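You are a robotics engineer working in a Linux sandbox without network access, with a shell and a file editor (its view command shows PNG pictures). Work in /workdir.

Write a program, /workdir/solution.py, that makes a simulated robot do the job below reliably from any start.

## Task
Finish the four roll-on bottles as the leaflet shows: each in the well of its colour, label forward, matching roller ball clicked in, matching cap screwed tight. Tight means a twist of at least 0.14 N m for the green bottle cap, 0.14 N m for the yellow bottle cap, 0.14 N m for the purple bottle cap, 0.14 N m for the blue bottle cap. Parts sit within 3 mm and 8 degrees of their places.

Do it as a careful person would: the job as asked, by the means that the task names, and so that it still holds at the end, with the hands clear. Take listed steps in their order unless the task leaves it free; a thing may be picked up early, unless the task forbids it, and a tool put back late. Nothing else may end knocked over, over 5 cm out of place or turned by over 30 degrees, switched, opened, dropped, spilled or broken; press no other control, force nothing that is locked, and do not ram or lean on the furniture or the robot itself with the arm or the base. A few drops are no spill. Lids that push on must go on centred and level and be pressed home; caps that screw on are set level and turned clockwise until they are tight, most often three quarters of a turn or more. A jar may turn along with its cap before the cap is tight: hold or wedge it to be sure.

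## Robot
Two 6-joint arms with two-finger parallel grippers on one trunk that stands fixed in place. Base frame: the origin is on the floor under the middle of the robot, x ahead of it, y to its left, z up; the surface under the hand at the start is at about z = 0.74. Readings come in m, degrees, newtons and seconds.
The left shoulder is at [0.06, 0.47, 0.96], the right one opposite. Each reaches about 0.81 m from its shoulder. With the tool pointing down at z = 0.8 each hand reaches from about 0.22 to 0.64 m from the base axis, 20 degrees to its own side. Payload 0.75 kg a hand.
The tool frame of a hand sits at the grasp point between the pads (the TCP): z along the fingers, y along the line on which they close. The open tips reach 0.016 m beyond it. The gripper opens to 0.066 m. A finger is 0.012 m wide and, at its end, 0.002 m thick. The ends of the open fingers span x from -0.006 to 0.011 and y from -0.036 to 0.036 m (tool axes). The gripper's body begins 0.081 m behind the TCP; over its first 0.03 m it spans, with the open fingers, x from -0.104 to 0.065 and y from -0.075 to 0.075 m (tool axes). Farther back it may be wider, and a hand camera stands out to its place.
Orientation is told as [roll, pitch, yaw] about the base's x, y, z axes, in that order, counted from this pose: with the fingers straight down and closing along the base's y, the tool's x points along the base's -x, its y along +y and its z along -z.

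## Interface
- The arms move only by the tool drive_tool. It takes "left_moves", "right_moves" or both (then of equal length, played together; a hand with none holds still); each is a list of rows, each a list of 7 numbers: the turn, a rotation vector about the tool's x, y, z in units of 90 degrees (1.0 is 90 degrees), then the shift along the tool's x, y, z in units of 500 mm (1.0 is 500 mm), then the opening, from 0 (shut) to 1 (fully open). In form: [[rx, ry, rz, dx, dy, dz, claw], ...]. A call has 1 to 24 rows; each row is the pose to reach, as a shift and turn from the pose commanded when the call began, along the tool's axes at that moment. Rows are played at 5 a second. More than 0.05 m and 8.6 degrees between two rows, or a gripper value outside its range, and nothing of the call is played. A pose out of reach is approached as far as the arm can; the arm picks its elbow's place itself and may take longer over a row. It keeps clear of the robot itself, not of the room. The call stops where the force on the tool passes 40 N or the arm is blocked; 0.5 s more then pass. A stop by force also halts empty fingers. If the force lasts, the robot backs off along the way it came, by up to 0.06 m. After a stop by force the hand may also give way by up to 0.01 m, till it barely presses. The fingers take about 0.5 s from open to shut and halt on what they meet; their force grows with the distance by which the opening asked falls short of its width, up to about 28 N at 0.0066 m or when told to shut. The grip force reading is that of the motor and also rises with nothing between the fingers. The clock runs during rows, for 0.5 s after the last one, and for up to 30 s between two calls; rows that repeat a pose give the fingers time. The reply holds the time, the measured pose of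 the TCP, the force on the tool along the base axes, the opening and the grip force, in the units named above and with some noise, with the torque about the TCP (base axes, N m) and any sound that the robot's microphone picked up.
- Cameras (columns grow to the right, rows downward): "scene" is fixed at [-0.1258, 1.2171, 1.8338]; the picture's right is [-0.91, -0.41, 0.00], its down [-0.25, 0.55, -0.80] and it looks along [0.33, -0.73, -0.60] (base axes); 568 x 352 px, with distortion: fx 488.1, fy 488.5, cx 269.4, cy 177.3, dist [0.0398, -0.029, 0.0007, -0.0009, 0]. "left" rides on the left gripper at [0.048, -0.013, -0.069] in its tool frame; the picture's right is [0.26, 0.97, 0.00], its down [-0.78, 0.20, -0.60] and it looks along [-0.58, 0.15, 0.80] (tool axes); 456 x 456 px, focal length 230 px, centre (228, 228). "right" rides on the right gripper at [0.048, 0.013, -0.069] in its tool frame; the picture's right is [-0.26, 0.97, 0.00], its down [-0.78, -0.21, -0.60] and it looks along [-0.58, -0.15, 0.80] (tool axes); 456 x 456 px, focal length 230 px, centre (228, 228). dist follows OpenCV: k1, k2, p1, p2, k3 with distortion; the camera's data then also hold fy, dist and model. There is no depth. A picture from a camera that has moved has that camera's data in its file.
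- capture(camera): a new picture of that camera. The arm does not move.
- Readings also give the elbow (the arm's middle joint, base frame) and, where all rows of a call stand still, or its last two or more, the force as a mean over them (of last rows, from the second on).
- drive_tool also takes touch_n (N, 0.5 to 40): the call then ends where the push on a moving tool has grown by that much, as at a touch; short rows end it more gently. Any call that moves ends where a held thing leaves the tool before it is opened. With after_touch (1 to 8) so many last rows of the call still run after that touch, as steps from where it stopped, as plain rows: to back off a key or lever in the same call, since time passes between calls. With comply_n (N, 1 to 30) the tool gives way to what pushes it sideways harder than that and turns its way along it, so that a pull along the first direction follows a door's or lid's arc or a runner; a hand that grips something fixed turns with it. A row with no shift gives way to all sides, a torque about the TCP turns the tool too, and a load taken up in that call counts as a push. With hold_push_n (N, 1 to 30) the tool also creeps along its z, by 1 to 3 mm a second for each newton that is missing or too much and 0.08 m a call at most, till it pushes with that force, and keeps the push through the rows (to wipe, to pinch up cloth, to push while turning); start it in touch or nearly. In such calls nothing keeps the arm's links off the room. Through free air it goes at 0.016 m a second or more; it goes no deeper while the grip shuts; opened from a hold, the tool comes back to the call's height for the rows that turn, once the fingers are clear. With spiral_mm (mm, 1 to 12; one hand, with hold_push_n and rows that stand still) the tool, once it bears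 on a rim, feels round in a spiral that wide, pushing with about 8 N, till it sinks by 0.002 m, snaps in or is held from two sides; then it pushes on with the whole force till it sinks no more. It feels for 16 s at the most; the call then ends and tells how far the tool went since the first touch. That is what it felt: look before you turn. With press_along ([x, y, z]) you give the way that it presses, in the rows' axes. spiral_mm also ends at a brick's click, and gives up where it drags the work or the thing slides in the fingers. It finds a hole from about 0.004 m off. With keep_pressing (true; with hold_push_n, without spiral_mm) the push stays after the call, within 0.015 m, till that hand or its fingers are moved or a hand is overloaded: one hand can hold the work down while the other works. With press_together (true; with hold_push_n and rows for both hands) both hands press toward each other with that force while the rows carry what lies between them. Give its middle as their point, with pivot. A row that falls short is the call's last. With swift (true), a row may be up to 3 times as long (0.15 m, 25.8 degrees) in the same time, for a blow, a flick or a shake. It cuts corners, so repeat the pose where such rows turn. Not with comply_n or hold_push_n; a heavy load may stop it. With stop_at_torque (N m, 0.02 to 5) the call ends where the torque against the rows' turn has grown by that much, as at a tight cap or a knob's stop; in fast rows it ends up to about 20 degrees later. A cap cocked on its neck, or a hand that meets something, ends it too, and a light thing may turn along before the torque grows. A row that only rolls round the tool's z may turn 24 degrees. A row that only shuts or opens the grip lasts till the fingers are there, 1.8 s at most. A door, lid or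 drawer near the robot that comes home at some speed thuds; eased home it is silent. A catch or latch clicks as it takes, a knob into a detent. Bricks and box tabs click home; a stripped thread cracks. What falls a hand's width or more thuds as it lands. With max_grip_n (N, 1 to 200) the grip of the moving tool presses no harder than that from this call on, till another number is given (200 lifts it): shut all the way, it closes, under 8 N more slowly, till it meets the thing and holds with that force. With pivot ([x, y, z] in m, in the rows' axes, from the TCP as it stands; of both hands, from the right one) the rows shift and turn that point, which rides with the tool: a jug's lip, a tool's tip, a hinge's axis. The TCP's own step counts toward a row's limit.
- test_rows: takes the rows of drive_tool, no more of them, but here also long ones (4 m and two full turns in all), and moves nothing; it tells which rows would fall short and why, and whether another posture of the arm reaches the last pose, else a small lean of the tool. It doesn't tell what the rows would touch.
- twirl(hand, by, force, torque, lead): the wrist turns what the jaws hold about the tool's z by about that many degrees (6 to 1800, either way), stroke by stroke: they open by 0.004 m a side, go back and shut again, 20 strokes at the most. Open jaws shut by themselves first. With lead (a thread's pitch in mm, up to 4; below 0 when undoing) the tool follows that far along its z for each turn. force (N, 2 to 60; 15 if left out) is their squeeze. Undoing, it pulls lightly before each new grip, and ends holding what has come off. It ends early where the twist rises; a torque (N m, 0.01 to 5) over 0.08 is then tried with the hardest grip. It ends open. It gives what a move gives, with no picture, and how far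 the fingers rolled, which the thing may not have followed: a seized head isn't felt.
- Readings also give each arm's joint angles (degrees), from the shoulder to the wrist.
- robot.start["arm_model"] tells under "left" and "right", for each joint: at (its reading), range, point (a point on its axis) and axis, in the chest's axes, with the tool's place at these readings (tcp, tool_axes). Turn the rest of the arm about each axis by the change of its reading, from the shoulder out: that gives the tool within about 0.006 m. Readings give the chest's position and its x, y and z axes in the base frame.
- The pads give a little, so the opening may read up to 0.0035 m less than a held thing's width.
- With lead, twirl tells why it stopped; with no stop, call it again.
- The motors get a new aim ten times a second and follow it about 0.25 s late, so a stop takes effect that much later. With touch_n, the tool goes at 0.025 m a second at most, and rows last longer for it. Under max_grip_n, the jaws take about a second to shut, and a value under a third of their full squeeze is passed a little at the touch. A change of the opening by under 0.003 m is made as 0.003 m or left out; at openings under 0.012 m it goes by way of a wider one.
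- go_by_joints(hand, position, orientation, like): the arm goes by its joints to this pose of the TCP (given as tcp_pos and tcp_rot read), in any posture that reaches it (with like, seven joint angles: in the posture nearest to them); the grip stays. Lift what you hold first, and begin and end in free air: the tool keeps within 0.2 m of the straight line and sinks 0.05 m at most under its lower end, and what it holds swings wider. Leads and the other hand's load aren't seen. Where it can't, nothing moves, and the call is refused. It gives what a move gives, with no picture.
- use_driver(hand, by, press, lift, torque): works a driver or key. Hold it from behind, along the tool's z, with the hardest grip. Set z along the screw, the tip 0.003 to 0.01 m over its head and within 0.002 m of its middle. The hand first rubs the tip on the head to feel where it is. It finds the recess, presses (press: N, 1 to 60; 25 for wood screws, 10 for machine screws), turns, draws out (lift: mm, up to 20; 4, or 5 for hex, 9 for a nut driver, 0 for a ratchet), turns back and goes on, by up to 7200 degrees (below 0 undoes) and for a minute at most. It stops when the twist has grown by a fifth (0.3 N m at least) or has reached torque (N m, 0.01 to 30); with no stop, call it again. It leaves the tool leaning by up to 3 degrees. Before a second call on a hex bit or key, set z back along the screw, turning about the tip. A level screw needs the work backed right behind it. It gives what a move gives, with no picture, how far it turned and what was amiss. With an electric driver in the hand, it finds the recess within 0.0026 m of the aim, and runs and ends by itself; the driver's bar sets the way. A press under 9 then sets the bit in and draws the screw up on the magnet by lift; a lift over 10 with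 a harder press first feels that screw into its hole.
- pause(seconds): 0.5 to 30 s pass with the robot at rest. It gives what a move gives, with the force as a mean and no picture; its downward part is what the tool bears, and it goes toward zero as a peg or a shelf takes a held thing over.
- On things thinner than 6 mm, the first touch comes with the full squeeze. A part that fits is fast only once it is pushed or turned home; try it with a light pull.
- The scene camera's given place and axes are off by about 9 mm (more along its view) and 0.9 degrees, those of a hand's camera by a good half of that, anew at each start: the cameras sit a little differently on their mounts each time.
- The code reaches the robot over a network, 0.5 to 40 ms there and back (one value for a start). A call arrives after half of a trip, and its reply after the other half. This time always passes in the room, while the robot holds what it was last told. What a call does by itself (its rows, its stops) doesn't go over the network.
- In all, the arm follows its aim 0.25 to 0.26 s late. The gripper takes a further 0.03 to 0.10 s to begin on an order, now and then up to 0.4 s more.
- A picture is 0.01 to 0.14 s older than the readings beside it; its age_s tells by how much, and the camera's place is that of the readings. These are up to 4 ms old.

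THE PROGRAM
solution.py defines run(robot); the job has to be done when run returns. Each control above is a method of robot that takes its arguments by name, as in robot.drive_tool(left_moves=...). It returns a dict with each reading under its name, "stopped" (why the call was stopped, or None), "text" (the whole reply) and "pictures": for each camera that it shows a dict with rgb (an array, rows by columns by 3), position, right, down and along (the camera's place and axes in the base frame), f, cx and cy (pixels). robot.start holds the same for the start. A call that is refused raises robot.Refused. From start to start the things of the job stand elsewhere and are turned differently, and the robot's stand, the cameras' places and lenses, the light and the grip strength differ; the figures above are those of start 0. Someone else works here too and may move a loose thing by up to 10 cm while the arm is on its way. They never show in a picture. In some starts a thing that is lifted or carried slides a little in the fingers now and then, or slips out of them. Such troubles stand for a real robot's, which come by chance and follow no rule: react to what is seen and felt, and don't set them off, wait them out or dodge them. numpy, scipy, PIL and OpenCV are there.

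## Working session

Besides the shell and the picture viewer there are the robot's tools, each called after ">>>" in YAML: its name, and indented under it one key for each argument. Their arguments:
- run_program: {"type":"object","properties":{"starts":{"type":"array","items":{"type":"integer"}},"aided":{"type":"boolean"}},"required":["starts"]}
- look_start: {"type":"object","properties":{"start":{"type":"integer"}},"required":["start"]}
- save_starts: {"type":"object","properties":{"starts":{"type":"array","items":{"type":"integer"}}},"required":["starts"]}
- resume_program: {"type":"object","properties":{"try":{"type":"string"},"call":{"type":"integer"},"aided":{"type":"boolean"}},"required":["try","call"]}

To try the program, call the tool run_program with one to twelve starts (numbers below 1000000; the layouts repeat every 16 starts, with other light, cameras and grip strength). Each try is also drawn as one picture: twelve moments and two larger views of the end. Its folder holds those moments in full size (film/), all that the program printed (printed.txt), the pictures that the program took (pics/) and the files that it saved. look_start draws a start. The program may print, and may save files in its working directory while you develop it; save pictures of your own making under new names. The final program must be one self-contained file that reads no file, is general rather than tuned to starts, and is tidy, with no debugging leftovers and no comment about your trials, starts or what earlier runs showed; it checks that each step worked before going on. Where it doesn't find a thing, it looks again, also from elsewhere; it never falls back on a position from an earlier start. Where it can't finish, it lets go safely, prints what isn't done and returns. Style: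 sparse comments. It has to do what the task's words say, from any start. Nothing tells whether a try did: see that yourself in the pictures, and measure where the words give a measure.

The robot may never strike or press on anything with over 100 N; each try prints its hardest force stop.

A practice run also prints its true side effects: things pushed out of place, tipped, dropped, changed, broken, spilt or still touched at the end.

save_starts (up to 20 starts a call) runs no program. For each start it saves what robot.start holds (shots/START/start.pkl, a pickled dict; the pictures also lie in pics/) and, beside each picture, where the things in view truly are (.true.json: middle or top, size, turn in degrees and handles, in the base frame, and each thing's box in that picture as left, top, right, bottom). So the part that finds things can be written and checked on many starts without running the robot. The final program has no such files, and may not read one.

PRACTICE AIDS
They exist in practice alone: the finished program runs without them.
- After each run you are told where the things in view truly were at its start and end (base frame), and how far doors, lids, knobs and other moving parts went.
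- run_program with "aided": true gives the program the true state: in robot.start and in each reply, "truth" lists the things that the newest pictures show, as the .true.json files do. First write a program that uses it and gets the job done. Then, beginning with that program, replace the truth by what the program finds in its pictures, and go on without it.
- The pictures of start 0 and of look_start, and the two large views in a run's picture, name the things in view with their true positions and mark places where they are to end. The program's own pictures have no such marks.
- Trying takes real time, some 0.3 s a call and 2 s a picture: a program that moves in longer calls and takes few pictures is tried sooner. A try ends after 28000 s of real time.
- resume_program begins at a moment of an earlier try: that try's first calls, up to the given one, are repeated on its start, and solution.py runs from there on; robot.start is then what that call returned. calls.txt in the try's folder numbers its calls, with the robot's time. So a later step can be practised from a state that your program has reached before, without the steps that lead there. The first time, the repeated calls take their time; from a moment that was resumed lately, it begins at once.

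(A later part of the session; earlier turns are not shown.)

>>> run_program:
  starts: [41,43,44,46]
  aided: true

```text
start 41: the program ran to its end; ended at 1124 s after 676 calls; force stops 0; side effects: none; picture: runs/021_start41/film.png
truly, at the start (base frame, m): bottle rack middle [0.411, 0.003, 0.756], turned 176.0 degrees; green roll-on bottle middle [0.403, 0.241, 0.777], turned -118.0 degrees; yellow roll-on bottle middle [0.289, 0.169, 0.777], turned -68.0 degrees; purple roll-on bottle middle [0.377, -0.093, 0.777], turned 152.0 degrees; blue roll-on bottle middle [0.566, 0.225, 0.777], turned -90.0 degrees; green roller ball insert middle [0.546, 0.135, 0.748], turned 161.0 degrees; green bottle cap middle [0.427, -0.236, 0.752], turned 47.0 degrees; yellow roller ball insert middle [0.498, -0.272, 0.749], turned -50.0 degrees; yellow bottle cap middle [0.31, -0.095, 0.752], turned -98.0 degrees; purple roller ball insert middle [0.422, 0.115, 0.749], turned -93.0 degrees; purple bottle cap middle [0.534, -0.208, 0.752], turned -44.0 degrees; blue roller ball insert middle [0.461, -0.086, 0.748], turned 100.0 degrees; blue bottle cap middle [0.55, -0.263, 0.752], turned -23.0 degrees; warmer chimney middle [0.34, -0.42, 0.767], turned -90.0 degrees; brass collar middle [0.435, -0.385, 0.747], turned -90.0 degrees; melting cup middle [0.54, -0.415, 0.762], turned -90.0 degrees
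truly, at the end (base frame, m): bottle rack middle [0.411, 0.002, 0.756], turned 176.0 degrees; green roll-on bottle middle [0.493, -0.009, 0.787], turned 177.0 degrees; yellow roll-on bottle middle [0.438, -0.005, 0.787], turned 177.0 degrees; purple roll-on bottle middle [0.383, -0.002, 0.787], turned 178.0 degrees; blue roll-on bottle middle [0.328, 0.002, 0.787], turned 177.0 degrees; green bottle cap middle [0.493, -0.009, 0.825], turned -89.0 degrees; yellow bottle cap middle [0.438, -0.005, 0.825], turned -102.0 degrees; purple bottle cap middle [0.383, -0.002, 0.825], turned -91.0 degrees; blue bottle cap middle [0.328, 0.002, 0.825], turned -77.0 degrees; warmer chimney middle [0.34, -0.42, 0.767], turned -90.0 degrees; tea light middle [0.33, -0.51, 0.748], turned -90.0 degrees; brass collar middle [0.434, -0.386, 0.747], turned -90.0 degrees; warmer base middle [0.45, -0.49, 0.747], turned -90.0 degrees; melting cup middle [0.54, -0.415, 0.762], turned -90.0 degrees; melting cup lid middle [0.565, -0.51, 0.755], turned -90.0 degrees
=find_all 48 =make_room 48 =gb 79 =yb 110 =pb 140 =bb 168 =gr 191 the yellow roller has moved
=yr 239 =pr 281 =br 324 =gc 424 =yc 520 =pc 598 =bc 675 undone []

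start 43: the program ran to its end; ended at 1184 s after 724 calls; force stops 0; side effects: none; picture: runs/021_start43/film.png
truly, at the start (base frame, m): bottle rack middle [0.504, 0.06, 0.756], turned -90.0 degrees; green roll-on bottle middle [0.493, 0.233, 0.777], turned 127.0 degrees; yellow roll-on bottle middle [0.34, 0.235, 0.777], turned 22.0 degrees; purple roll-on bottle middle [0.395, 0.091, 0.777], turned 95.0 degrees; blue roll-on bottle middle [0.568, 0.213, 0.777], turned -86.0 degrees; green roller ball insert middle [0.576, 0.04, 0.748], turned 27.0 degrees; green bottle cap middle [0.521, -0.197, 0.752], turned -165.0 degrees; yellow roller ball insert middle [0.331, 0.096, 0.749], turned 149.0 degrees; yellow bottle cap middle [0.374, -0.067, 0.752], turned 10.0 degrees; purple roller ball insert middle [0.577, -0.063, 0.749], turned -60.0 degrees; purple bottle cap middle [0.54, -0.119, 0.752], turned -134.0 degrees; blue roller ball insert middle [0.505, 0.3, 0.749], turned -69.0 degrees; blue bottle cap middle [0.348, 0.017, 0.752], turned -160.0 degrees; warmer chimney middle [0.39, -0.32, 0.767], turned -90.0 degrees; brass collar middle [0.485, -0.285, 0.747], turned -90.0 degrees; tea light middle [0.38, -0.41, 0.748], turned -90.0 degrees
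truly, at the end (base frame, m): bottle rack middle [0.504, 0.06, 0.756], turned -90.0 degrees; green roll-on bottle middle [0.51, 0.142, 0.787], turned -89.0 degrees; yellow roll-on bottle middle [0.51, 0.087, 0.787], turned -89.0 degrees; purple roll-on bottle middle [0.51, 0.032, 0.787], turned -90.0 degrees; blue roll-on bottle middle [0.51, -0.022, 0.787], turned -90.0 degrees; green bottle cap middle [0.51, 0.142, 0.825], turned 165.0 degrees; yellow bottle cap middle [0.51, 0.087, 0.825], turned -148.0 degrees; purple bottle cap middle [0.51, 0.032, 0.825], turned -166.0 degrees; blue bottle cap middle [0.51, -0.022, 0.825], turned 170.0 degrees; tea light middle [0.38, -0.41, 0.748], turned -90.0 degrees; warmer chimney middle [0.39, -0.32, 0.767], turned -90.0 degrees; warmer base middle [0.5, -0.39, 0.747], turned -90.0 degrees; brass collar middle [0.485, -0.285, 0.747], turned -90.0 degrees; melting cup middle [0.59, -0.315, 0.762], turned -90.0 degrees; melting cup lid middle [0.615, -0.41, 0.755], turned -90.0 degrees
=find_all 48 =make_room 82 =gb 115 =yb 143 =pb 175 =bb 221 the green roller has moved
=gr 248 =yr 271 the purple roller has moved
=pr 307 =br 346 =gc 441 =yc 516 =pc 619 =bc 723 undone []

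start 44: the program ran to its end; ended at 1172 s after 701 calls; force stops 0; side effects: none; picture: runs/021_start44/film.png
truly, at the start (base frame, m): bottle rack middle [0.494, -0.014, 0.756], turned 98.0 degrees; green roll-on bottle middle [0.587, 0.114, 0.777], turned 104.0 degrees; yellow roll-on bottle middle [0.355, 0.203, 0.777], turned -13.0 degrees; purple roll-on bottle middle [0.484, 0.222, 0.777], turned -144.0 degrees; blue roll-on bottle middle [0.564, 0.228, 0.777], turned 111.0 degrees; green roller ball insert middle [0.363, -0.231, 0.748], turned 94.0 degrees; yellow roller ball insert middle [0.473, 0.159, 0.749], turned 40.0 degrees; yellow bottle cap middle [0.463, -0.243, 0.752], turned -95.0 degrees; purple roller ball insert middle [0.455, -0.181, 0.749], turned 10.0 degrees; purple bottle cap middle [0.542, -0.196, 0.752], turned -68.0 degrees; blue roller ball insert middle [0.56, -0.275, 0.748], turned -139.0 degrees; blue bottle cap middle [0.381, -0.176, 0.752], turned -124.0 degrees; warmer chimney middle [0.39, -0.42, 0.767], turned -90.0 degrees; brass collar middle [0.485, -0.385, 0.747], turned -90.0 degrees; melting cup middle [0.59, -0.415, 0.762], turned -90.0 degrees; warmer base middle [0.5, -0.49, 0.747], turned -90.0 degrees
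truly, at the end (base frame, m): bottle rack middle [0.494, -0.014, 0.756], turned 98.0 degrees; green roll-on bottle middle [0.5, -0.096, 0.787], turned 100.0 degrees; yellow roll-on bottle middle [0.492, -0.042, 0.787], turned 99.0 degrees; purple roll-on bottle middle [0.484, 0.012, 0.787], turned 98.0 degrees; blue roll-on bottle middle [0.477, 0.067, 0.787], turned 100.0 degrees; green bottle cap middle [0.5, -0.096, 0.825], turned -80.0 degrees; yellow bottle cap middle [0.492, -0.042, 0.825], turned -176.0 degrees; purple bottle cap middle [0.484, 0.012, 0.825], turned -166.0 degrees; blue bottle cap middle [0.477, 0.067, 0.825], turned 89.0 degrees; warmer chimney middle [0.39, -0.42, 0.767], turned -90.0 degrees; tea light middle [0.38, -0.51, 0.748], turned -90.0 degrees; brass collar middle [0.485, -0.385, 0.747], turned -90.0 degrees; warmer base middle [0.5, -0.49, 0.747], turned -90.0 degrees; melting cup middle [0.59, -0.415, 0.762], turned -90.0 degrees; melting cup lid middle [0.615, -0.51, 0.755], turned -90.0 degrees
=find_all 48 =make_room 48 =gb 105 =yb 137 =pb 165 =bb 199 =gr 240 =yr 265 =pr 310 =br 347 =gc 421 =yc 502 =pc 604 the blue cap has moved
=bc 700 undone []

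start 46: the program ran to its end; ended at 1105 s after 651 calls; force stops 0; side effects: none; picture: runs/021_start46/film.png
truly, at the start (base frame, m): bottle rack middle [0.342, 0.095, 0.756], turned -32.0 degrees; green roll-on bottle middle [0.236, 0.237, 0.777], turned 84.0 degrees; yellow roll-on bottle middle [0.615, 0.387, 0.777], turned 163.0 degrees; purple roll-on bottle middle [0.339, 0.234, 0.777], turned 57.0 degrees; blue roll-on bottle middle [0.303, 0.302, 0.777], turned -137.0 degrees; green roller ball insert middle [0.576, 0.295, 0.748], turned 78.0 degrees; green bottle cap middle [0.478, 0.25, 0.752], turned 156.0 degrees; yellow roller ball insert middle [0.419, 0.326, 0.749], turned 174.0 degrees; yellow bottle cap middle [0.399, -0.079, 0.752], turned 79.0 degrees; purple roller ball insert middle [0.399, 0.253, 0.749], turned 115.0 degrees; purple bottle cap middle [0.337, -0.057, 0.752], turned -40.0 degrees; blue roller ball insert middle [0.451, -0.071, 0.748], turned -4.0 degrees; blue bottle cap middle [0.394, -0.138, 0.752], turned 50.0 degrees; warmer chimney middle [0.29, -0.27, 0.767], turned -90.0 degrees; brass collar middle [0.385, -0.235, 0.747], turned -90.0 degrees; roller holder middle [0.525, 0.11, 0.746], turned -90.0 degrees
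truly, at the end (base frame, m): bottle rack middle [0.342, 0.095, 0.756], turned -32.0 degrees; green roll-on bottle middle [0.275, 0.144, 0.787], turned -30.0 degrees; yellow roll-on bottle middle [0.322, 0.115, 0.787], turned -33.0 degrees; purple roll-on bottle middle [0.368, 0.086, 0.787], turned -31.0 degrees; blue roll-on bottle middle [0.415, 0.057, 0.787], turned -32.0 degrees; green bottle cap middle [0.275, 0.144, 0.825], turned 115.0 degrees; yellow bottle cap middle [0.322, 0.115, 0.825], turned -91.0 degrees; purple bottle cap middle [0.368, 0.086, 0.825], turned 41.0 degrees; blue bottle cap middle [0.415, 0.057, 0.825], turned 51.0 degrees; tea light middle [0.28, -0.36, 0.748], turned -90.0 degrees; warmer chimney middle [0.29, -0.27, 0.767], turned -90.0 degrees; warmer base middle [0.4, -0.34, 0.747], turned -90.0 degrees; brass collar middle [0.385, -0.235, 0.747], turned -90.0 degrees; melting cup lid middle [0.515, -0.36, 0.755], turned -90.0 degrees; warmer leaflet middle [0.684, -0.45, 0.873], turned -90.0 degrees
=find_all 48 =make_room 48 =gb 80 =yb 113 =pb 144 =bb 178 =gr 220 =yr 245 =pr 271 =br 317 the green cap has moved
=gc 409 =yc 482 =pc 558 =bc 650 undone []
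```

```bash
cd /workdir; cp -r src dev/src_021; python3 dev/sm.py $(cd runs; ls -d 021*) | sed 's/ffff*/F/g'; cat src/[a-y]_*.py > solution.py; python3 -c "import solution; print('ok')"; python3 -m pyflakes solution.py 2>/dev/null; wc solution.py
```

```text
021_start41  B:eTh<#62 4.4mm 2d>. ieTh<#93 1.6mm 1d>. iTh. iTh. i R:ThP. ffTdTh<#228 2.5mm 0d>pP. TdThP. TdThP.  C:eTdTh. iieTdTh. iieTh. iieTh. ii
021_start43  M:TdTd B:eTh. iThw. ieTh. iTdTh. i R:ThP. ThP. ThKhP. ThnnP.  C:eTdTh. iieTh. iieTdTh. iieThnn. ii
021_start44  B:eeeeeeTdeTh. iTh. iThw. ieeTh<#183 2.4mm 2d>. i R:TdThP. ThP. TdThP. ThnnP.  C:Th. iieTh. iieTdTh. iiefTdTh. ii
021_start46  B:eTh. ieTh. iTh. ieTh. i R:TdThP. ThP. ThP. TdThnP.  C:eTdTh. iiTh. iieTh. iieTdTh. ii
ok
 1905 11362 90253 solution.py
```

```bash
cd /workdir && cat src/[a-y]_*.py > solution.py && wc -l solution.py && python3 -c "import solution" && ls runs | tail -5
```

```text
1905 solution.py
019_start47
021_start41
021_start43
021_start44
021_start46
```

>>> run_program:
  starts: [1008,1009,1010,1011]

```text
start 1008: the program ran to its end; ended at 1113 s after 677 calls; force stops 0; side effects: none; picture: runs/022_start1008/film.png
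truly, at the start (base frame, m): bottle rack middle [0.466, 0.049, 0.756], turned -91.0 degrees; green roll-on bottle middle [0.382, 0.087, 0.777], turned -26.0 degrees; yellow roll-on bottle middle [0.431, -0.139, 0.777], turned 155.0 degrees; purple roll-on bottle middle [0.322, 0.28, 0.777], turned 37.0 degrees; blue roll-on bottle middle [0.558, 0.153, 0.777], turned -100.0 degrees; green roller ball insert middle [0.571, -0.195, 0.748], turned -18.0 degrees; green bottle cap middle [0.509, -0.134, 0.752], turned 77.0 degrees; yellow roller ball insert middle [0.309, -0.077, 0.749], turned -117.0 degrees; yellow bottle cap middle [0.308, 0.012, 0.752], turned 50.0 degrees; purple roller ball insert middle [0.37, 0.171, 0.749], turned -48.0 degrees; purple bottle cap middle [0.331, -0.264, 0.752], turned -41.0 degrees; blue roller ball insert middle [0.497, 0.268, 0.748], turned -138.0 degrees; blue bottle cap middle [0.563, -0.267, 0.752], turned 157.0 degrees; warmer chimney middle [0.34, -0.37, 0.767], turned -90.0 degrees
truly, at the end (base frame, m): bottle rack middle [0.466, 0.049, 0.756], turned -91.0 degrees; green roll-on bottle middle [0.473, 0.131, 0.787], turned -92.0 degrees; yellow roll-on bottle middle [0.473, 0.076, 0.787], turned -91.0 degrees; purple roll-on bottle middle [0.472, 0.021, 0.787], turned -90.0 degrees; blue roll-on bottle middle [0.471, -0.034, 0.787], turned -90.0 degrees; green bottle cap middle [0.473, 0.131, 0.825], turned -152.0 degrees; yellow bottle cap middle [0.473, 0.076, 0.825], turned 180.0 degrees; purple bottle cap middle [0.472, 0.021, 0.825], turned -170.0 degrees; blue roller ball insert middle [0.471, -0.034, 0.828], turned 176.0 degrees; warmer chimney middle [0.34, -0.37, 0.767], turned -90.0 degrees; tea light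 middle [0.33, -0.46, 0.748], turned -90.0 degrees; warmer base middle [0.45, -0.44, 0.747], turned -90.0 degrees; brass collar middle [0.435, -0.335, 0.747], turned -90.0 degrees; melting cup middle [0.54, -0.365, 0.762], turned -90.0 degrees; melting cup lid middle [0.565, -0.46, 0.755], turned -90.0 degrees
All four bottles are finished.

start 1009: the program ran to its end; ended at 1173 s after 692 calls; force stops 0; side effects: ro cap3 on the floor; picture: runs/022_start1009/film.png
truly, at the start (base frame, m): bottle rack middle [0.455, -0.058, 0.756], turned -90.0 degrees; green roll-on bottle middle [0.34, -0.043, 0.777], turned -12.0 degrees; yellow roll-on bottle middle [0.675, 0.22, 0.777], turned -41.0 degrees; purple roll-on bottle middle [0.439, 0.229, 0.777], turned 44.0 degrees; blue roll-on bottle middle [0.333, 0.198, 0.777], turned 49.0 degrees; green roller ball insert middle [0.394, 0.175, 0.748], turned 129.0 degrees; green bottle cap middle [0.352, -0.246, 0.752], turned -87.0 degrees; yellow roller ball insert middle [0.545, 0.189, 0.749], turned -134.0 degrees; yellow bottle cap middle [0.545, -0.249, 0.752], turned -145.0 degrees; purple roller ball insert middle [0.457, -0.228, 0.749], turned 107.0 degrees; purple bottle cap middle [0.298, -0.302, 0.752], turned 123.0 degrees; blue roller ball insert middle [0.529, 0.103, 0.748], turned 83.0 degrees; blue bottle cap middle [0.316, 0.04, 0.752], turned 19.0 degrees; brass collar middle [0.435, -0.385, 0.747], turned -90.0 degrees; melting cup middle [0.54, -0.415, 0.762], turned -90.0 degrees; warmer chimney middle [0.34, -0.42, 0.767], turned -90.0 degrees
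truly, at the end (base frame, m): bottle rack middle [0.454, -0.059, 0.756], turned -90.0 degrees; green roll-on bottle middle [0.46, 0.023, 0.787], turned -89.0 degrees; yellow roll-on bottle middle [0.46, -0.031, 0.787], turned -90.0 degrees; purple roll-on bottle middle [0.32, 0.015, 0.755], turned 5.0 degrees; blue roll-on bottle middle [0.46, -0.142, 0.787], turned -90.0 degrees; green bottle cap middle [0.46, 0.023, 0.825], turned 179.0 degrees; yellow bottle cap middle [0.46, -0.031, 0.825], turned -164.0 degrees; purple roller ball insert middle [0.457, -0.228, 0.749], turned 107.0 degrees; purple bottle cap middle [0.298, -0.302, 0.752], turned 123.0 degrees; blue roller ball insert middle [0.46, -0.142, 0.829], turned 174.0 degrees; blue bottle cap middle [0.704, 0.628, 0.013], turned 51.0 degrees; warmer chimney middle [0.34, -0.42, 0.767], turned -90.0 degrees; tea light middle [0.33, -0.51, 0.748], turned -90.0 degrees; brass collar middle [0.435, -0.385, 0.747], turned -90.0 degrees; warmer base middle [0.45, -0.49, 0.747], turned -90.0 degrees; melting cup middle [0.54, -0.415, 0.762], turned -90.0 degrees
the purple bottle slipped out of the fingers
no way to reach the purple bottle
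no way to reach the purple bottle
no way to reach the purple bottle
no way to reach the purple bottle
no way to reach the purple bottle
no way to reach the purple bottle
the blue cap cannot be found
the blue cap cannot be found
the blue cap cannot be found
the blue cap cannot be found
the blue cap cannot be found
the blue cap cannot be found
Not done: purple bottle, purple roller, purple cap, blue cap

start 1010: the program ran to its end; ended at 1010 s after 617 calls; force stops 0; side effects: none; picture: runs/022_start1010/film.png
truly, at the start (base frame, m): bottle rack middle [0.438, 0.088, 0.756], turned -89.0 degrees; green roll-on bottle middle [0.572, 0.252, 0.777], turned -157.0 degrees; yellow roll-on bottle middle [0.41, 0.317, 0.777], turned 21.0 degrees; purple roll-on bottle middle [0.52, 0.131, 0.777], turned 160.0 degrees; blue roll-on bottle middle [0.352, 0.148, 0.777], turned 52.0 degrees; green roller ball insert middle [0.525, 0.34, 0.748], turned -128.0 degrees; green bottle cap middle [0.486, -0.209, 0.752], turned -117.0 degrees; yellow roller ball insert middle [0.301, 0.107, 0.749], turned -29.0 degrees; yellow bottle cap middle [0.376, -0.212, 0.752], turned -11.0 degrees; purple roller ball insert middle [0.282, -0.061, 0.749], turned 97.0 degrees; purple bottle cap middle [0.38, -0.087, 0.752], turned -92.0 degrees; blue roller ball insert middle [0.348, 0.011, 0.748], turned 147.0 degrees; blue bottle cap middle [0.503, -0.083, 0.752], turned 109.0 degrees; warmer chimney middle [0.34, -0.32, 0.767], turned -90.0 degrees; roller holder middle [0.575, 0.06, 0.746], turned -90.0 degrees; brass collar middle [0.435, -0.285, 0.747], turned -90.0 degrees
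truly, at the end (base frame, m): bottle rack middle [0.438, 0.088, 0.756], turned -89.0 degrees; green roll-on bottle middle [0.443, 0.17, 0.787], turned -88.0 degrees; yellow roll-on bottle middle [0.444, 0.115, 0.787], turned -88.0 degrees; purple roll-on bottle middle [0.445, 0.06, 0.787], turned -91.0 degrees; blue roll-on bottle middle [0.445, 0.005, 0.787], turned -89.0 degrees; green bottle cap middle [0.443, 0.17, 0.825], turned 166.0 degrees; yellow bottle cap middle [0.444, 0.115, 0.825], turned -160.0 degrees; purple bottle cap middle [0.445, 0.06, 0.825], turned -173.0 degrees; blue bottle cap middle [0.445, 0.005, 0.825], turned 176.0 degrees; tea light middle [0.33, -0.41, 0.748], turned -90.0 degrees; warmer chimney middle [0.34, -0.32, 0.767], turned -90.0 degrees; warmer base middle [0.45, -0.39, 0.747], turned -90.0 degrees; brass collar middle [0.435, -0.285, 0.747], turned -90.0 degrees; melting cup middle [0.54, -0.315, 0.762], turned -90.0 degrees; melting cup lid middle [0.565, -0.41, 0.755], turned -90.0 degrees
All four bottles are finished.

start 1011: the program ran to its end; ended at 1164 s after 699 calls; force stops 0; side effects: none; picture: runs/022_start1011/film.png
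truly, at the start (base frame, m): bottle rack middle [0.537, 0.163, 0.756], turned -89.0 degrees; green roll-on bottle middle [0.494, -0.034, 0.777], turned 98.0 degrees; yellow roll-on bottle middle [0.437, 0.214, 0.777], turned 127.0 degrees; purple roll-on bottle middle [0.336, 0.14, 0.777], turned -28.0 degrees; blue roll-on bottle middle [0.379, 0.303, 0.777], turned -135.0 degrees; green roller ball insert middle [0.594, -0.076, 0.748], turned 32.0 degrees; green bottle cap middle [0.351, -0.129, 0.752], turned 159.0 degrees; yellow roller ball insert middle [0.536, 0.331, 0.749], turned 8.0 degrees; yellow bottle cap middle [0.62, -0.213, 0.752], turned -34.0 degrees; purple roller ball insert middle [0.512, -0.081, 0.749], turned 5.0 degrees; purple bottle cap middle [0.477, -0.195, 0.752], turned 70.0 degrees; blue roller ball insert middle [0.421, -0.072, 0.748], turned 118.0 degrees; blue bottle cap middle [0.419, 0.122, 0.752], turned -163.0 degrees; warmer chimney middle [0.39, -0.32, 0.767], turned -90.0 degrees; brass collar middle [0.485, -0.285, 0.747], turned -90.0 degrees; tea light middle [0.38, -0.41, 0.748], turned -90.0 degrees
truly, at the end (base frame, m): bottle rack middle [0.537, 0.162, 0.756], turned -89.0 degrees; green roll-on bottle middle [0.542, 0.245, 0.787], turned -87.0 degrees; yellow roll-on bottle middle [0.543, 0.19, 0.787], turned -88.0 degrees; purple roll-on bottle middle [0.543, 0.135, 0.787], turned -88.0 degrees; blue roll-on bottle middle [0.544, 0.08, 0.787], turned -88.0 degrees; green bottle cap middle [0.542, 0.245, 0.825], turned 178.0 degrees; yellow bottle cap middle [0.543, 0.19, 0.825], turned -165.0 degrees; purple bottle cap middle [0.543, 0.135, 0.825], turned -167.0 degrees; blue bottle cap middle [0.544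, 0.08, 0.825], turned -173.0 degrees; tea light middle [0.38, -0.41, 0.748], turned -90.0 degrees; warmer chimney middle [0.39, -0.32, 0.767], turned -90.0 degrees; warmer base middle [0.5, -0.39, 0.747], turned -90.0 degrees; brass collar middle [0.485, -0.285, 0.747], turned -90.0 degrees; melting cup middle [0.59, -0.315, 0.762], turned -90.0 degrees; melting cup lid middle [0.615, -0.41, 0.755], turned -90.0 degrees
All four bottles are finished.
```

View /workdir/runs/022_start1008/film.png

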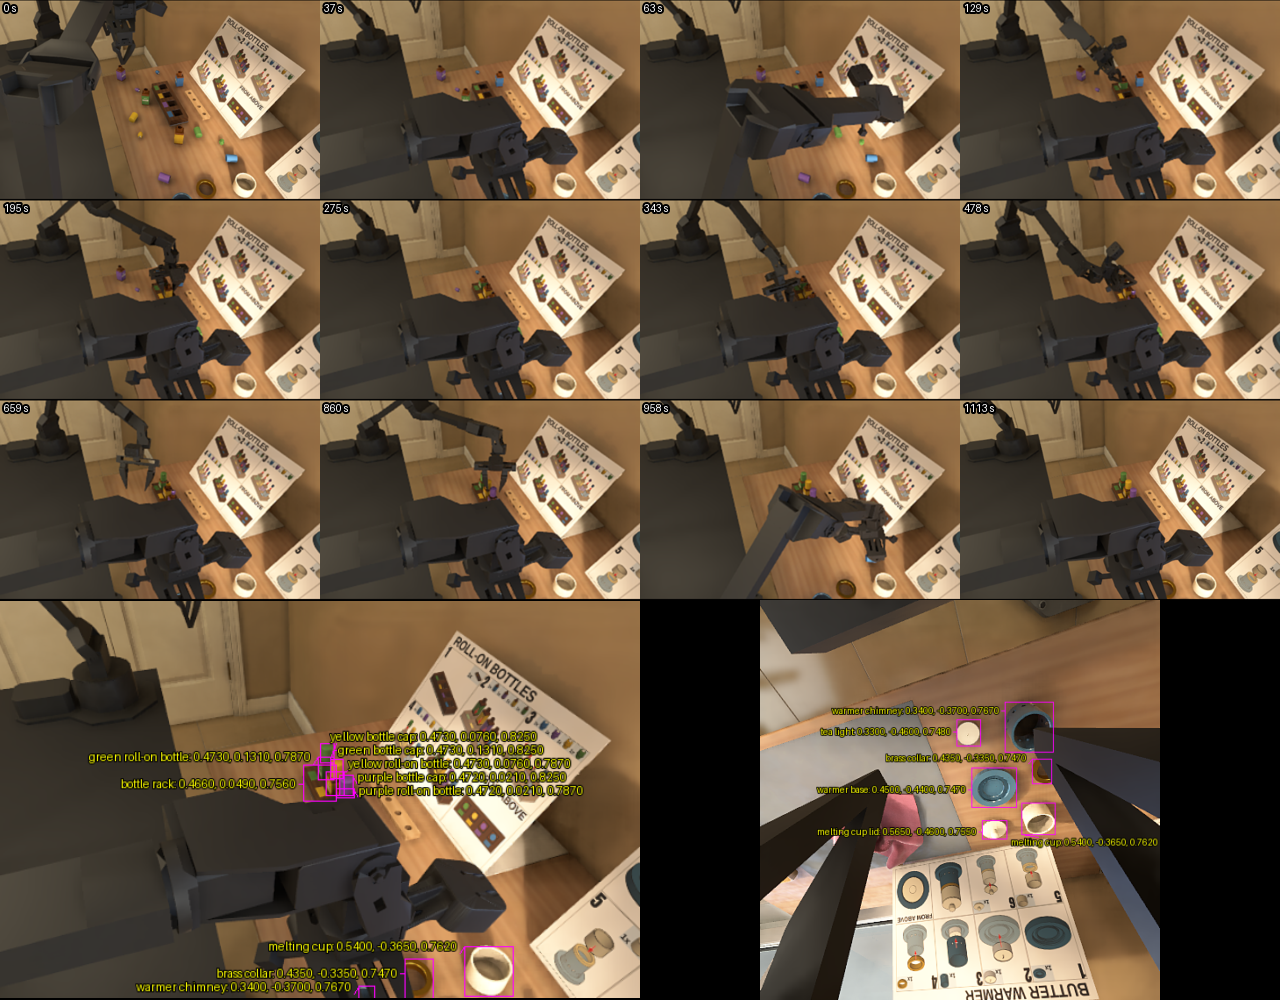

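View /workdir/runs/022_start1009/film.png

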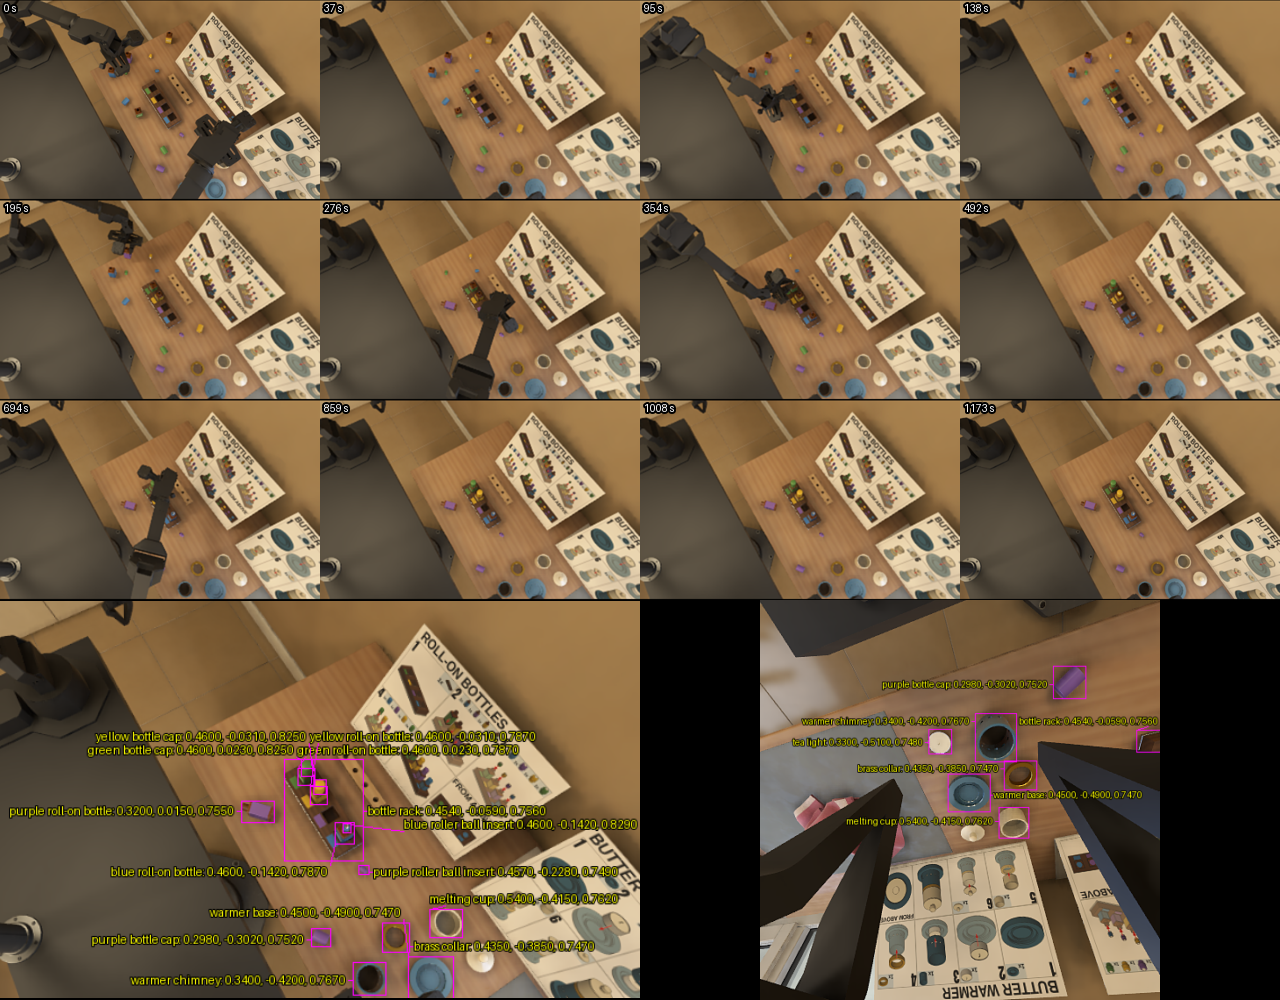

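```bash
cd /workdir && ls runs/022_start1008 runs/022_start1008/pics | tail -30; tail -30 runs/022_start1008/calls.txt | cut -c1-200; cat dev/crop.py
```

```text
578_right.json
578_right.png
581_left.json
581_left.png
627_left.json
627_left.png
630_right.json
630_right.png
633_right.json
633_right.png
636_right.json
636_right.png
641_right.json
641_right.png
644_right.json
644_right.png
651_right.json
651_right.png
653_right.json
653_right.png
658_right.json
658_right.png
661_right.json
661_right.png
680_right.json
680_right.png
683_right.json
683_right.png
729_right.json
729_right.png
648 1060.0 s drive_tool
649 1061.0 s drive_tool
650 1066.1 s drive_tool
651 1067.1 s drive_tool
652 1071.4 s drive_tool
653 1072.3 s drive_tool
654 1073.3 s drive_tool
655 1078.0 s drive_tool
656 1079.0 s drive_tool
657 1083.3 s drive_tool
658 1084.2 s drive_tool
659 1085.1 s drive_tool
660 1087.5 s drive_tool
661 1089.0 s pause
662 1089.9 s drive_tool
663 1090.8 s drive_tool
664 1092.6 s drive_tool
665 1093.5 s drive_tool
666 1094.4 s drive_tool
667 1095.6 s drive_tool
668 1097.1 s pause
669 1098.1 s drive_tool
670 1099.0 s drive_tool
671 1100.3 s drive_tool
672 1101.7 s drive_tool
673 1102.5 s go_by_joints
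674 1107.8 s drive_tool
675 1108.5 s drive_tool
676 1108.5 s capture
677 1113.5 s drive_tool
# crop.py run size n1 n2 ... : zoomed crops about the held thing or the TCP, plain and with overlay
exec(open('/workdir/dev/lv.py').read().split("if __name__")[0])
run=sys.argv[1]; h=int(sys.argv[2]); L=load(run); ims=[]; lab=[]; k=max(2,int(round(225/h)))
for i,e in enumerate(L):
    if e['name']=='capture' and str(e['n']) in sys.argv[3:]:
        v=view_of(run,e); c=v.project(apply(inv(v.arm.mount),[0,0,.014])); c=np.clip(c,h,456-h).astype(int)
        o=overlay(run,e,L[min(i+1,len(L)-1)],k)[::-1,::-1]; p=cv2.resize(((v.rgb/255)**.75*255).astype('u1'),None,fx=k,fy=k,interpolation=cv2.INTER_CUBIC)
        for im in (p,o): ims.append(im[(c[1]-h)*k:(c[1]+h)*k,(c[0]-h)*k:(c[0]+h)*k][::-1,::-1]); lab.append(e['n'])
montage(ims,4,'/workdir/v/a.png',1,lab)
```

```bash
cd /workdir && sed -n 1,400p src/i_job.py
```

```text
# ---------------------------------------------------------------- the job

ENTRY = {'bottle': (RACK_TOP - WELL_FLOOR) * MM, 'roller': 7.9 * MM, 'cap': 26 * MM}
ENTERED = {'bottle': 9.5 * MM, 'roller': 4.3 * MM, 'cap': 5.5 * MM}
NUDGES = 2.3 * MM * np.array([[-1, 0], [1, 0], [0, 1], [0, -1], [-1.8, 0], [1.8, 0], [-1, 1], [1, -1], [1, 1], [-1, -1]])
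THREAD_PITCH, THREAD_LENGTH = 2.7 * MM, 5.4 * MM
CAP_GRIP, TIGHT = 28, 0.2


class Job(Hands):
    def find_all(self):
        views = self.survey()
        missing = [thing for thing in [self.world.rack, *self.world.parts.values()] if thing.state == 'lost']
        for thing in missing:
            self.attempt(self.find, thing, tries=1)
        if self.world.rack.state == 'lost':
            raise Trouble('there is no rack to fill')
        if missing:
            self.world.room = Room(self.world, views)

    def make_room(self):
        """Moves parts into the open that the bottles would box in."""
        for thing in self.world.known():
            if thing.kind in ('roller', 'cap') and boxed_in(self.world, thing):
                planner = Planner(self.world, thing)
                _, choice = planner.by_way_of_spot(np.zeros(len(planner.later)), 0, np.inf)
                if choice:
                    arm, grip, spot = choice
                    self.take(arm, thing, grip)
                    self.put_down(arm, spot)

    def measure_rack(self):
        """Finds the rack anew, and with it all that it bears."""
        rack, before = self.world.rack, self.world.rack.T
        best = unit(2 * UP - before[:3, 1])
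        try:
            view = self.look_at(rack.place + RACK_TOP * MM * UP, lambda eye: 12 * (1 - eye @ best), 0.18)
            if self.refit(view, rack, 0.02) is None:
                self.find(rack, [view])
        finally:
            rack.state = 'loose'
            for thing in self.world.known():
                if thing.state == 'fitted':
                    thing.T = rack.T @ inv(before) @ thing.T

    def hover(self, arm):
        """Holds the thing over its seat and checks the grip and the rack there; returns the seat."""
        world, thing, measured = self.world, arm.held, False
        for _ in range(5):
            grasp = arm.grasp
            cost, seat = seating(world, thing, arm, grasp, above_seat(world, thing))
            if cost > 9:
                break
            self.travel(arm, shifted(seat @ inv(grasp), (ENTRY[thing.kind] + 0.024) * UP))
            view = arm.look()
            self.feel_in_hand(arm, view)
            if not measured and world.rack_shift(view, seat[:3, 3]) > 2.5 * MM:
                self.measure_rack()
                measured = True
            elif angle(grasp, arm.grasp) < 4 * DEG:
                return seat
        raise Trouble(f'the {thing} cannot be held over its seat')

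    def sink(self, arm, seat, gaps):
        """Lines the held thing up over its opening and lowers it until it bears on something."""
        tool, entry = seat @ inv(arm.grasp), ENTRY[arm.held.kind]
        for gap in gaps:
            arm.move(shifted(tool, (entry + gap * MM) * UP), 0.04, learn=0.5)
            if gap <= 6 and norm((arm.tool @ arm.grasp - seat)[:2, 3]) < 0.7 * MM:
                break
        bearing = max(4.5, arm.force[2] + 2)
        for height in np.arange(entry - MM, -9 * MM, -3.5 * MM):
            arm.move(shifted(tool, height * UP), 0.03)
            if arm.force[2] > bearing:
                break

    def feel_for(self, arm, seat):
        """Feels for the opening, a bottle by sliding and a light part by tapping; returns whether it went in."""
        def above():
            return (arm.tool @ arm.grasp - seat)[2, 3]

        kind, aside = arm.held.kind, unit(arm.tool[:3, 1] * [1, 1, 0])
        self.sink(arm, seat, (16, 10, 6, 4))
        if kind == 'bottle' and above() > 8 * MM:
            arm.seek_hole()
        for nudge in NUDGES @ [np.cross(aside, UP), aside]:
            if kind == 'bottle' or above() < ENTERED[kind]:
                break
            arm.relax()
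            arm.move(shifted(arm.tool, (ENTRY[kind] + 4 * MM - above()) * UP), 0.04)
            self.sink(arm, shifted(seat, nudge), (5, 4, 3))
        if -4 * MM < above() < ENTERED[kind] or 'snap' in arm.sounds:
            return True
        arm.relax()
        arm.move(shifted(arm.tool, (ENTRY[kind] + 0.015 - above()) * UP), 0.05)
        return False

    def insert(self, thing):
        """Fetches the thing and lowers it onto its seat; returns the arm, which still holds it."""
        arm = self.fetch(thing)
        arm.sounds = ''
        for _ in range(2):
            if self.feel_for(arm, self.hover(arm)):
                return arm
            self.measure_rack()
        raise Trouble(f'the {thing} does not go onto its seat')

    def leave(self, arm):
        thing = arm.held
        arm.relax()
        try:
            self.let_go(arm)
        finally:
            thing.state, thing.T = 'fitted', seats(self.world, thing)[0]

    def inspect(self, thing):
        """Looks at a fitted thing from its sides; returns its pose if it sits wrong, and raises Changed if it is gone."""
        world, spot, tried, wrong = self.world, thing.middle + 0.01 * UP * (thing.kind == 'bottle'), [], []
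        front, back = (unit(0.6 * UP + sign * world.rack.T[:3, 1]) for sign in (-1, 1))

        def wish(eye):
            return 12 * min(1 - eye @ front, 1.15 - eye @ back) + 4 * sum(eye @ old > 0.92 for old in tried)

        while len(tried) < 4 and len(wrong) < 2:
            view = self.look_at(spot, wish, 0.125)
            tried.append(unit(view.camera[:3, 3] - spot))
            if world.rack_shift(view, thing.place) > 1.5 * MM:
                self.measure_rack()
            seen, right = world.near_seat(view, thing)
            if right:
                return None
            if seen is not None:
                wrong.append(seen)
        if wrong:
            return wrong[-1]
        seat = thing.T
        if self.attempt(self.find, thing, tries=1) and norm(thing.place - seat[:3, 3]) > 4 * MM:
            raise Changed(f'the {thing} has fallen')
        thing.state, thing.T = 'fitted', seat
        return None

    def set_on(self, thing):
        """Puts a thing that needs no pressing in its place."""
        if thing.state != 'fitted':
            self.leave(self.insert(thing))
        wrong = self.inspect(thing)
        if wrong is not None:
            thing.state, thing.T, thing.clues = 'loose', wrong, [] if thing.kind == 'bottle' else thing.clues
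            raise Trouble(f'the {thing} does not sit right')

    def click_in(self, roller):
        if roller.state == 'fitted':
            return
        arm = self.insert(roller)
        tool = arm.tool
        with contextlib.suppress(Stopped):
            for push in (10, 14, 18):
                if 'snap' not in arm.sounds and (tool - arm.tool)[2, 3] < 3.5 * MM:
                    arm.press(tool, push, (tool @ arm.grasp)[:3, 3])
        if 'snap' not in arm.sounds:
            raise Trouble(f'the {roller} does not click in')
        self.leave(arm)

    def twist_cap(self, arm, cap, lean, yaws):
        """One stroke with the cap in the fingers; returns whether the cap withstood it."""
        path, lowest = [], seats(self.world, cap)[0][2, 3] - THREAD_LENGTH
        for before, yaw in zip(yaws, yaws[1:]):
            cap.T = shifted(cap.T, -min(THREAD_PITCH * (before - yaw) / (2 * np.pi), cap.place[2] - lowest) * UP)
            path.append(arm.joints_for(shifted(turning_pose(cap, yaw, lean), -MM * UP)))
        try:
            arm.follow(path, stop_at_torque=TIGHT)
        except Stopped as stop:
            arm.relax()
            if 'torque' not in str(stop):
                raise
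            return True
        return False

    def screw(self, cap):
        """Turns the cap stroke by stroke until it withstands the twist, and again in a new grip."""
        width, withstood = WIDTHS['cap'], False
        for measured in (False, True):
            arm, lean, first, last = stroke(self.world, cap)
            arm.opening = width + WIDER_TO_TAKE
            self.travel(arm, shifted(turning_pose(cap, first, lean), 0.03 * UP))
            if measured or self.world.rack_shift(arm.look(), cap.place) < 2.5 * MM:
                break
            self.measure_rack()
        yaws = np.arange(first, last, -6.8 * DEG)
        arm.move(shifted(turning_pose(cap, first, lean), 0.015 * UP), learn=0.7)
        for _ in range(int(1000 * DEG / (first - last)) + 3):
            arm.move(turning_pose(cap, first, lean), 0.04, learn=0.5)
            arm.open_to(0, 1, max_grip_n=CAP_GRIP)
            if abs(arm.width - width) > 4 * MM:
                raise Changed(f'the fingers missed the {cap}')
            before, withstood = withstood, self.twist_cap(arm, cap, lean, yaws[:5] if withstood else yaws)
            arm.open_to(width + WIDER_TO_TAKE, 1)
            if before and withstood:
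                arm.move(shifted(arm.tool, 0.04 * UP))
                return
            reached = first + wrap(heading(arm.tool[:3, 1]) - heading(facing(first)[:, 1]) + 150 * DEG) - 150 * DEG
            arm.follow([arm.joints_for(turning_pose(cap, yaw, lean)) for yaw in np.arange(reached, first, 7.5 * DEG)], rest=0)
        raise Trouble(f'the {cap} does not get tight')

    def screw_on(self, cap):
        if cap.state == 'fitted':
            self.inspect(cap)
        else:
            self.set_on(cap)
        self.screw(cap)
        cap.T = shifted(seats(self.world, cap)[0], -THREAD_LENGTH * UP)
        if self.inspect(cap) is not None:
            raise Trouble(f'the {cap} is not screwed home')

    def recover(self):
        """Frees the hand after a step has failed."""
        arm = self.busy
        if arm:
            arm.relax()
            if not arm.held:
                arm.open_to(max(arm.width, WIDTHS['cap']) + WIDER_TO_LEAVE)
            arm.move(arm.tool_at(raised(arm, arm.tool, min(arm.tool[2, 3] + 0.05, 0.9), 0)), 0.05)
            if arm.held:
                self.put_aside(arm)

    def attempt(self, step, *things, tries=3):
        """Does a step, with the hand freed after each failure; returns whether it worked."""
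        for k in range(2 * tries):
            try:
                if k % 2 == 0:
                    step(*things)
                    return True
                self.recover()
            except (Trouble, self.robot.Refused) as trouble:
                print(trouble)
        return False

    def work(self):
        """Does the job in the leaflet's order; returns the parts that are not in place."""
        undone = list(self.world.parts.values())
        if self.attempt(self.find_all, tries=2):
            self.attempt(self.make_room)
            for kind, step in (('bottle', self.set_on), ('roller', self.click_in), ('cap', self.screw_on)):
                for colour in COLOURS * 2:
                    thing = next((thing for thing in undone if thing.colour == colour), None)
                    if thing and thing.kind == kind and self.attempt(step, thing):
                        undone.remove(thing)
        self.attempt(self.finish)
        return undone
```

```bash
cd /workdir && python3 -c "
import cv2,numpy as np
ims=[cv2.imread(f'runs/022_start1008/pics/{n}.png')[::-1,::-1] for n in ('680_right','683_right','729_right')]
cv2.imwrite('v/a.png',np.hstack(ims))
"; ls runs/022_start1008; ls runs/022_start1009/pics | head -80 | grep png | tr '\n' ' '
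```

```text
calls.txt
film
film.png
pics
printed.txt
solution.py
000_left.png 000_right.png 000_scene.png 005_left.png 007_left.png 009_left.png 012_left.png 014_left.png 017_left.png 019_left.png 022_left.png 024_left.png 027_left.png 029_left.png 033_right.png 035_right.png 038_right.png 040_right.png 042_right.png 045_right.png 047_right.png 050_right.png 052_right.png 055_right.png 057_right.png 062_left.png 064_left.png 070_left.png 073_left.png 091_right.png 095_left.png 097_left.png 103_left.png 105_left.png 127_right.png 131_left.png 133_left.png 139_left.png 141_left.png 149_right.png 
```

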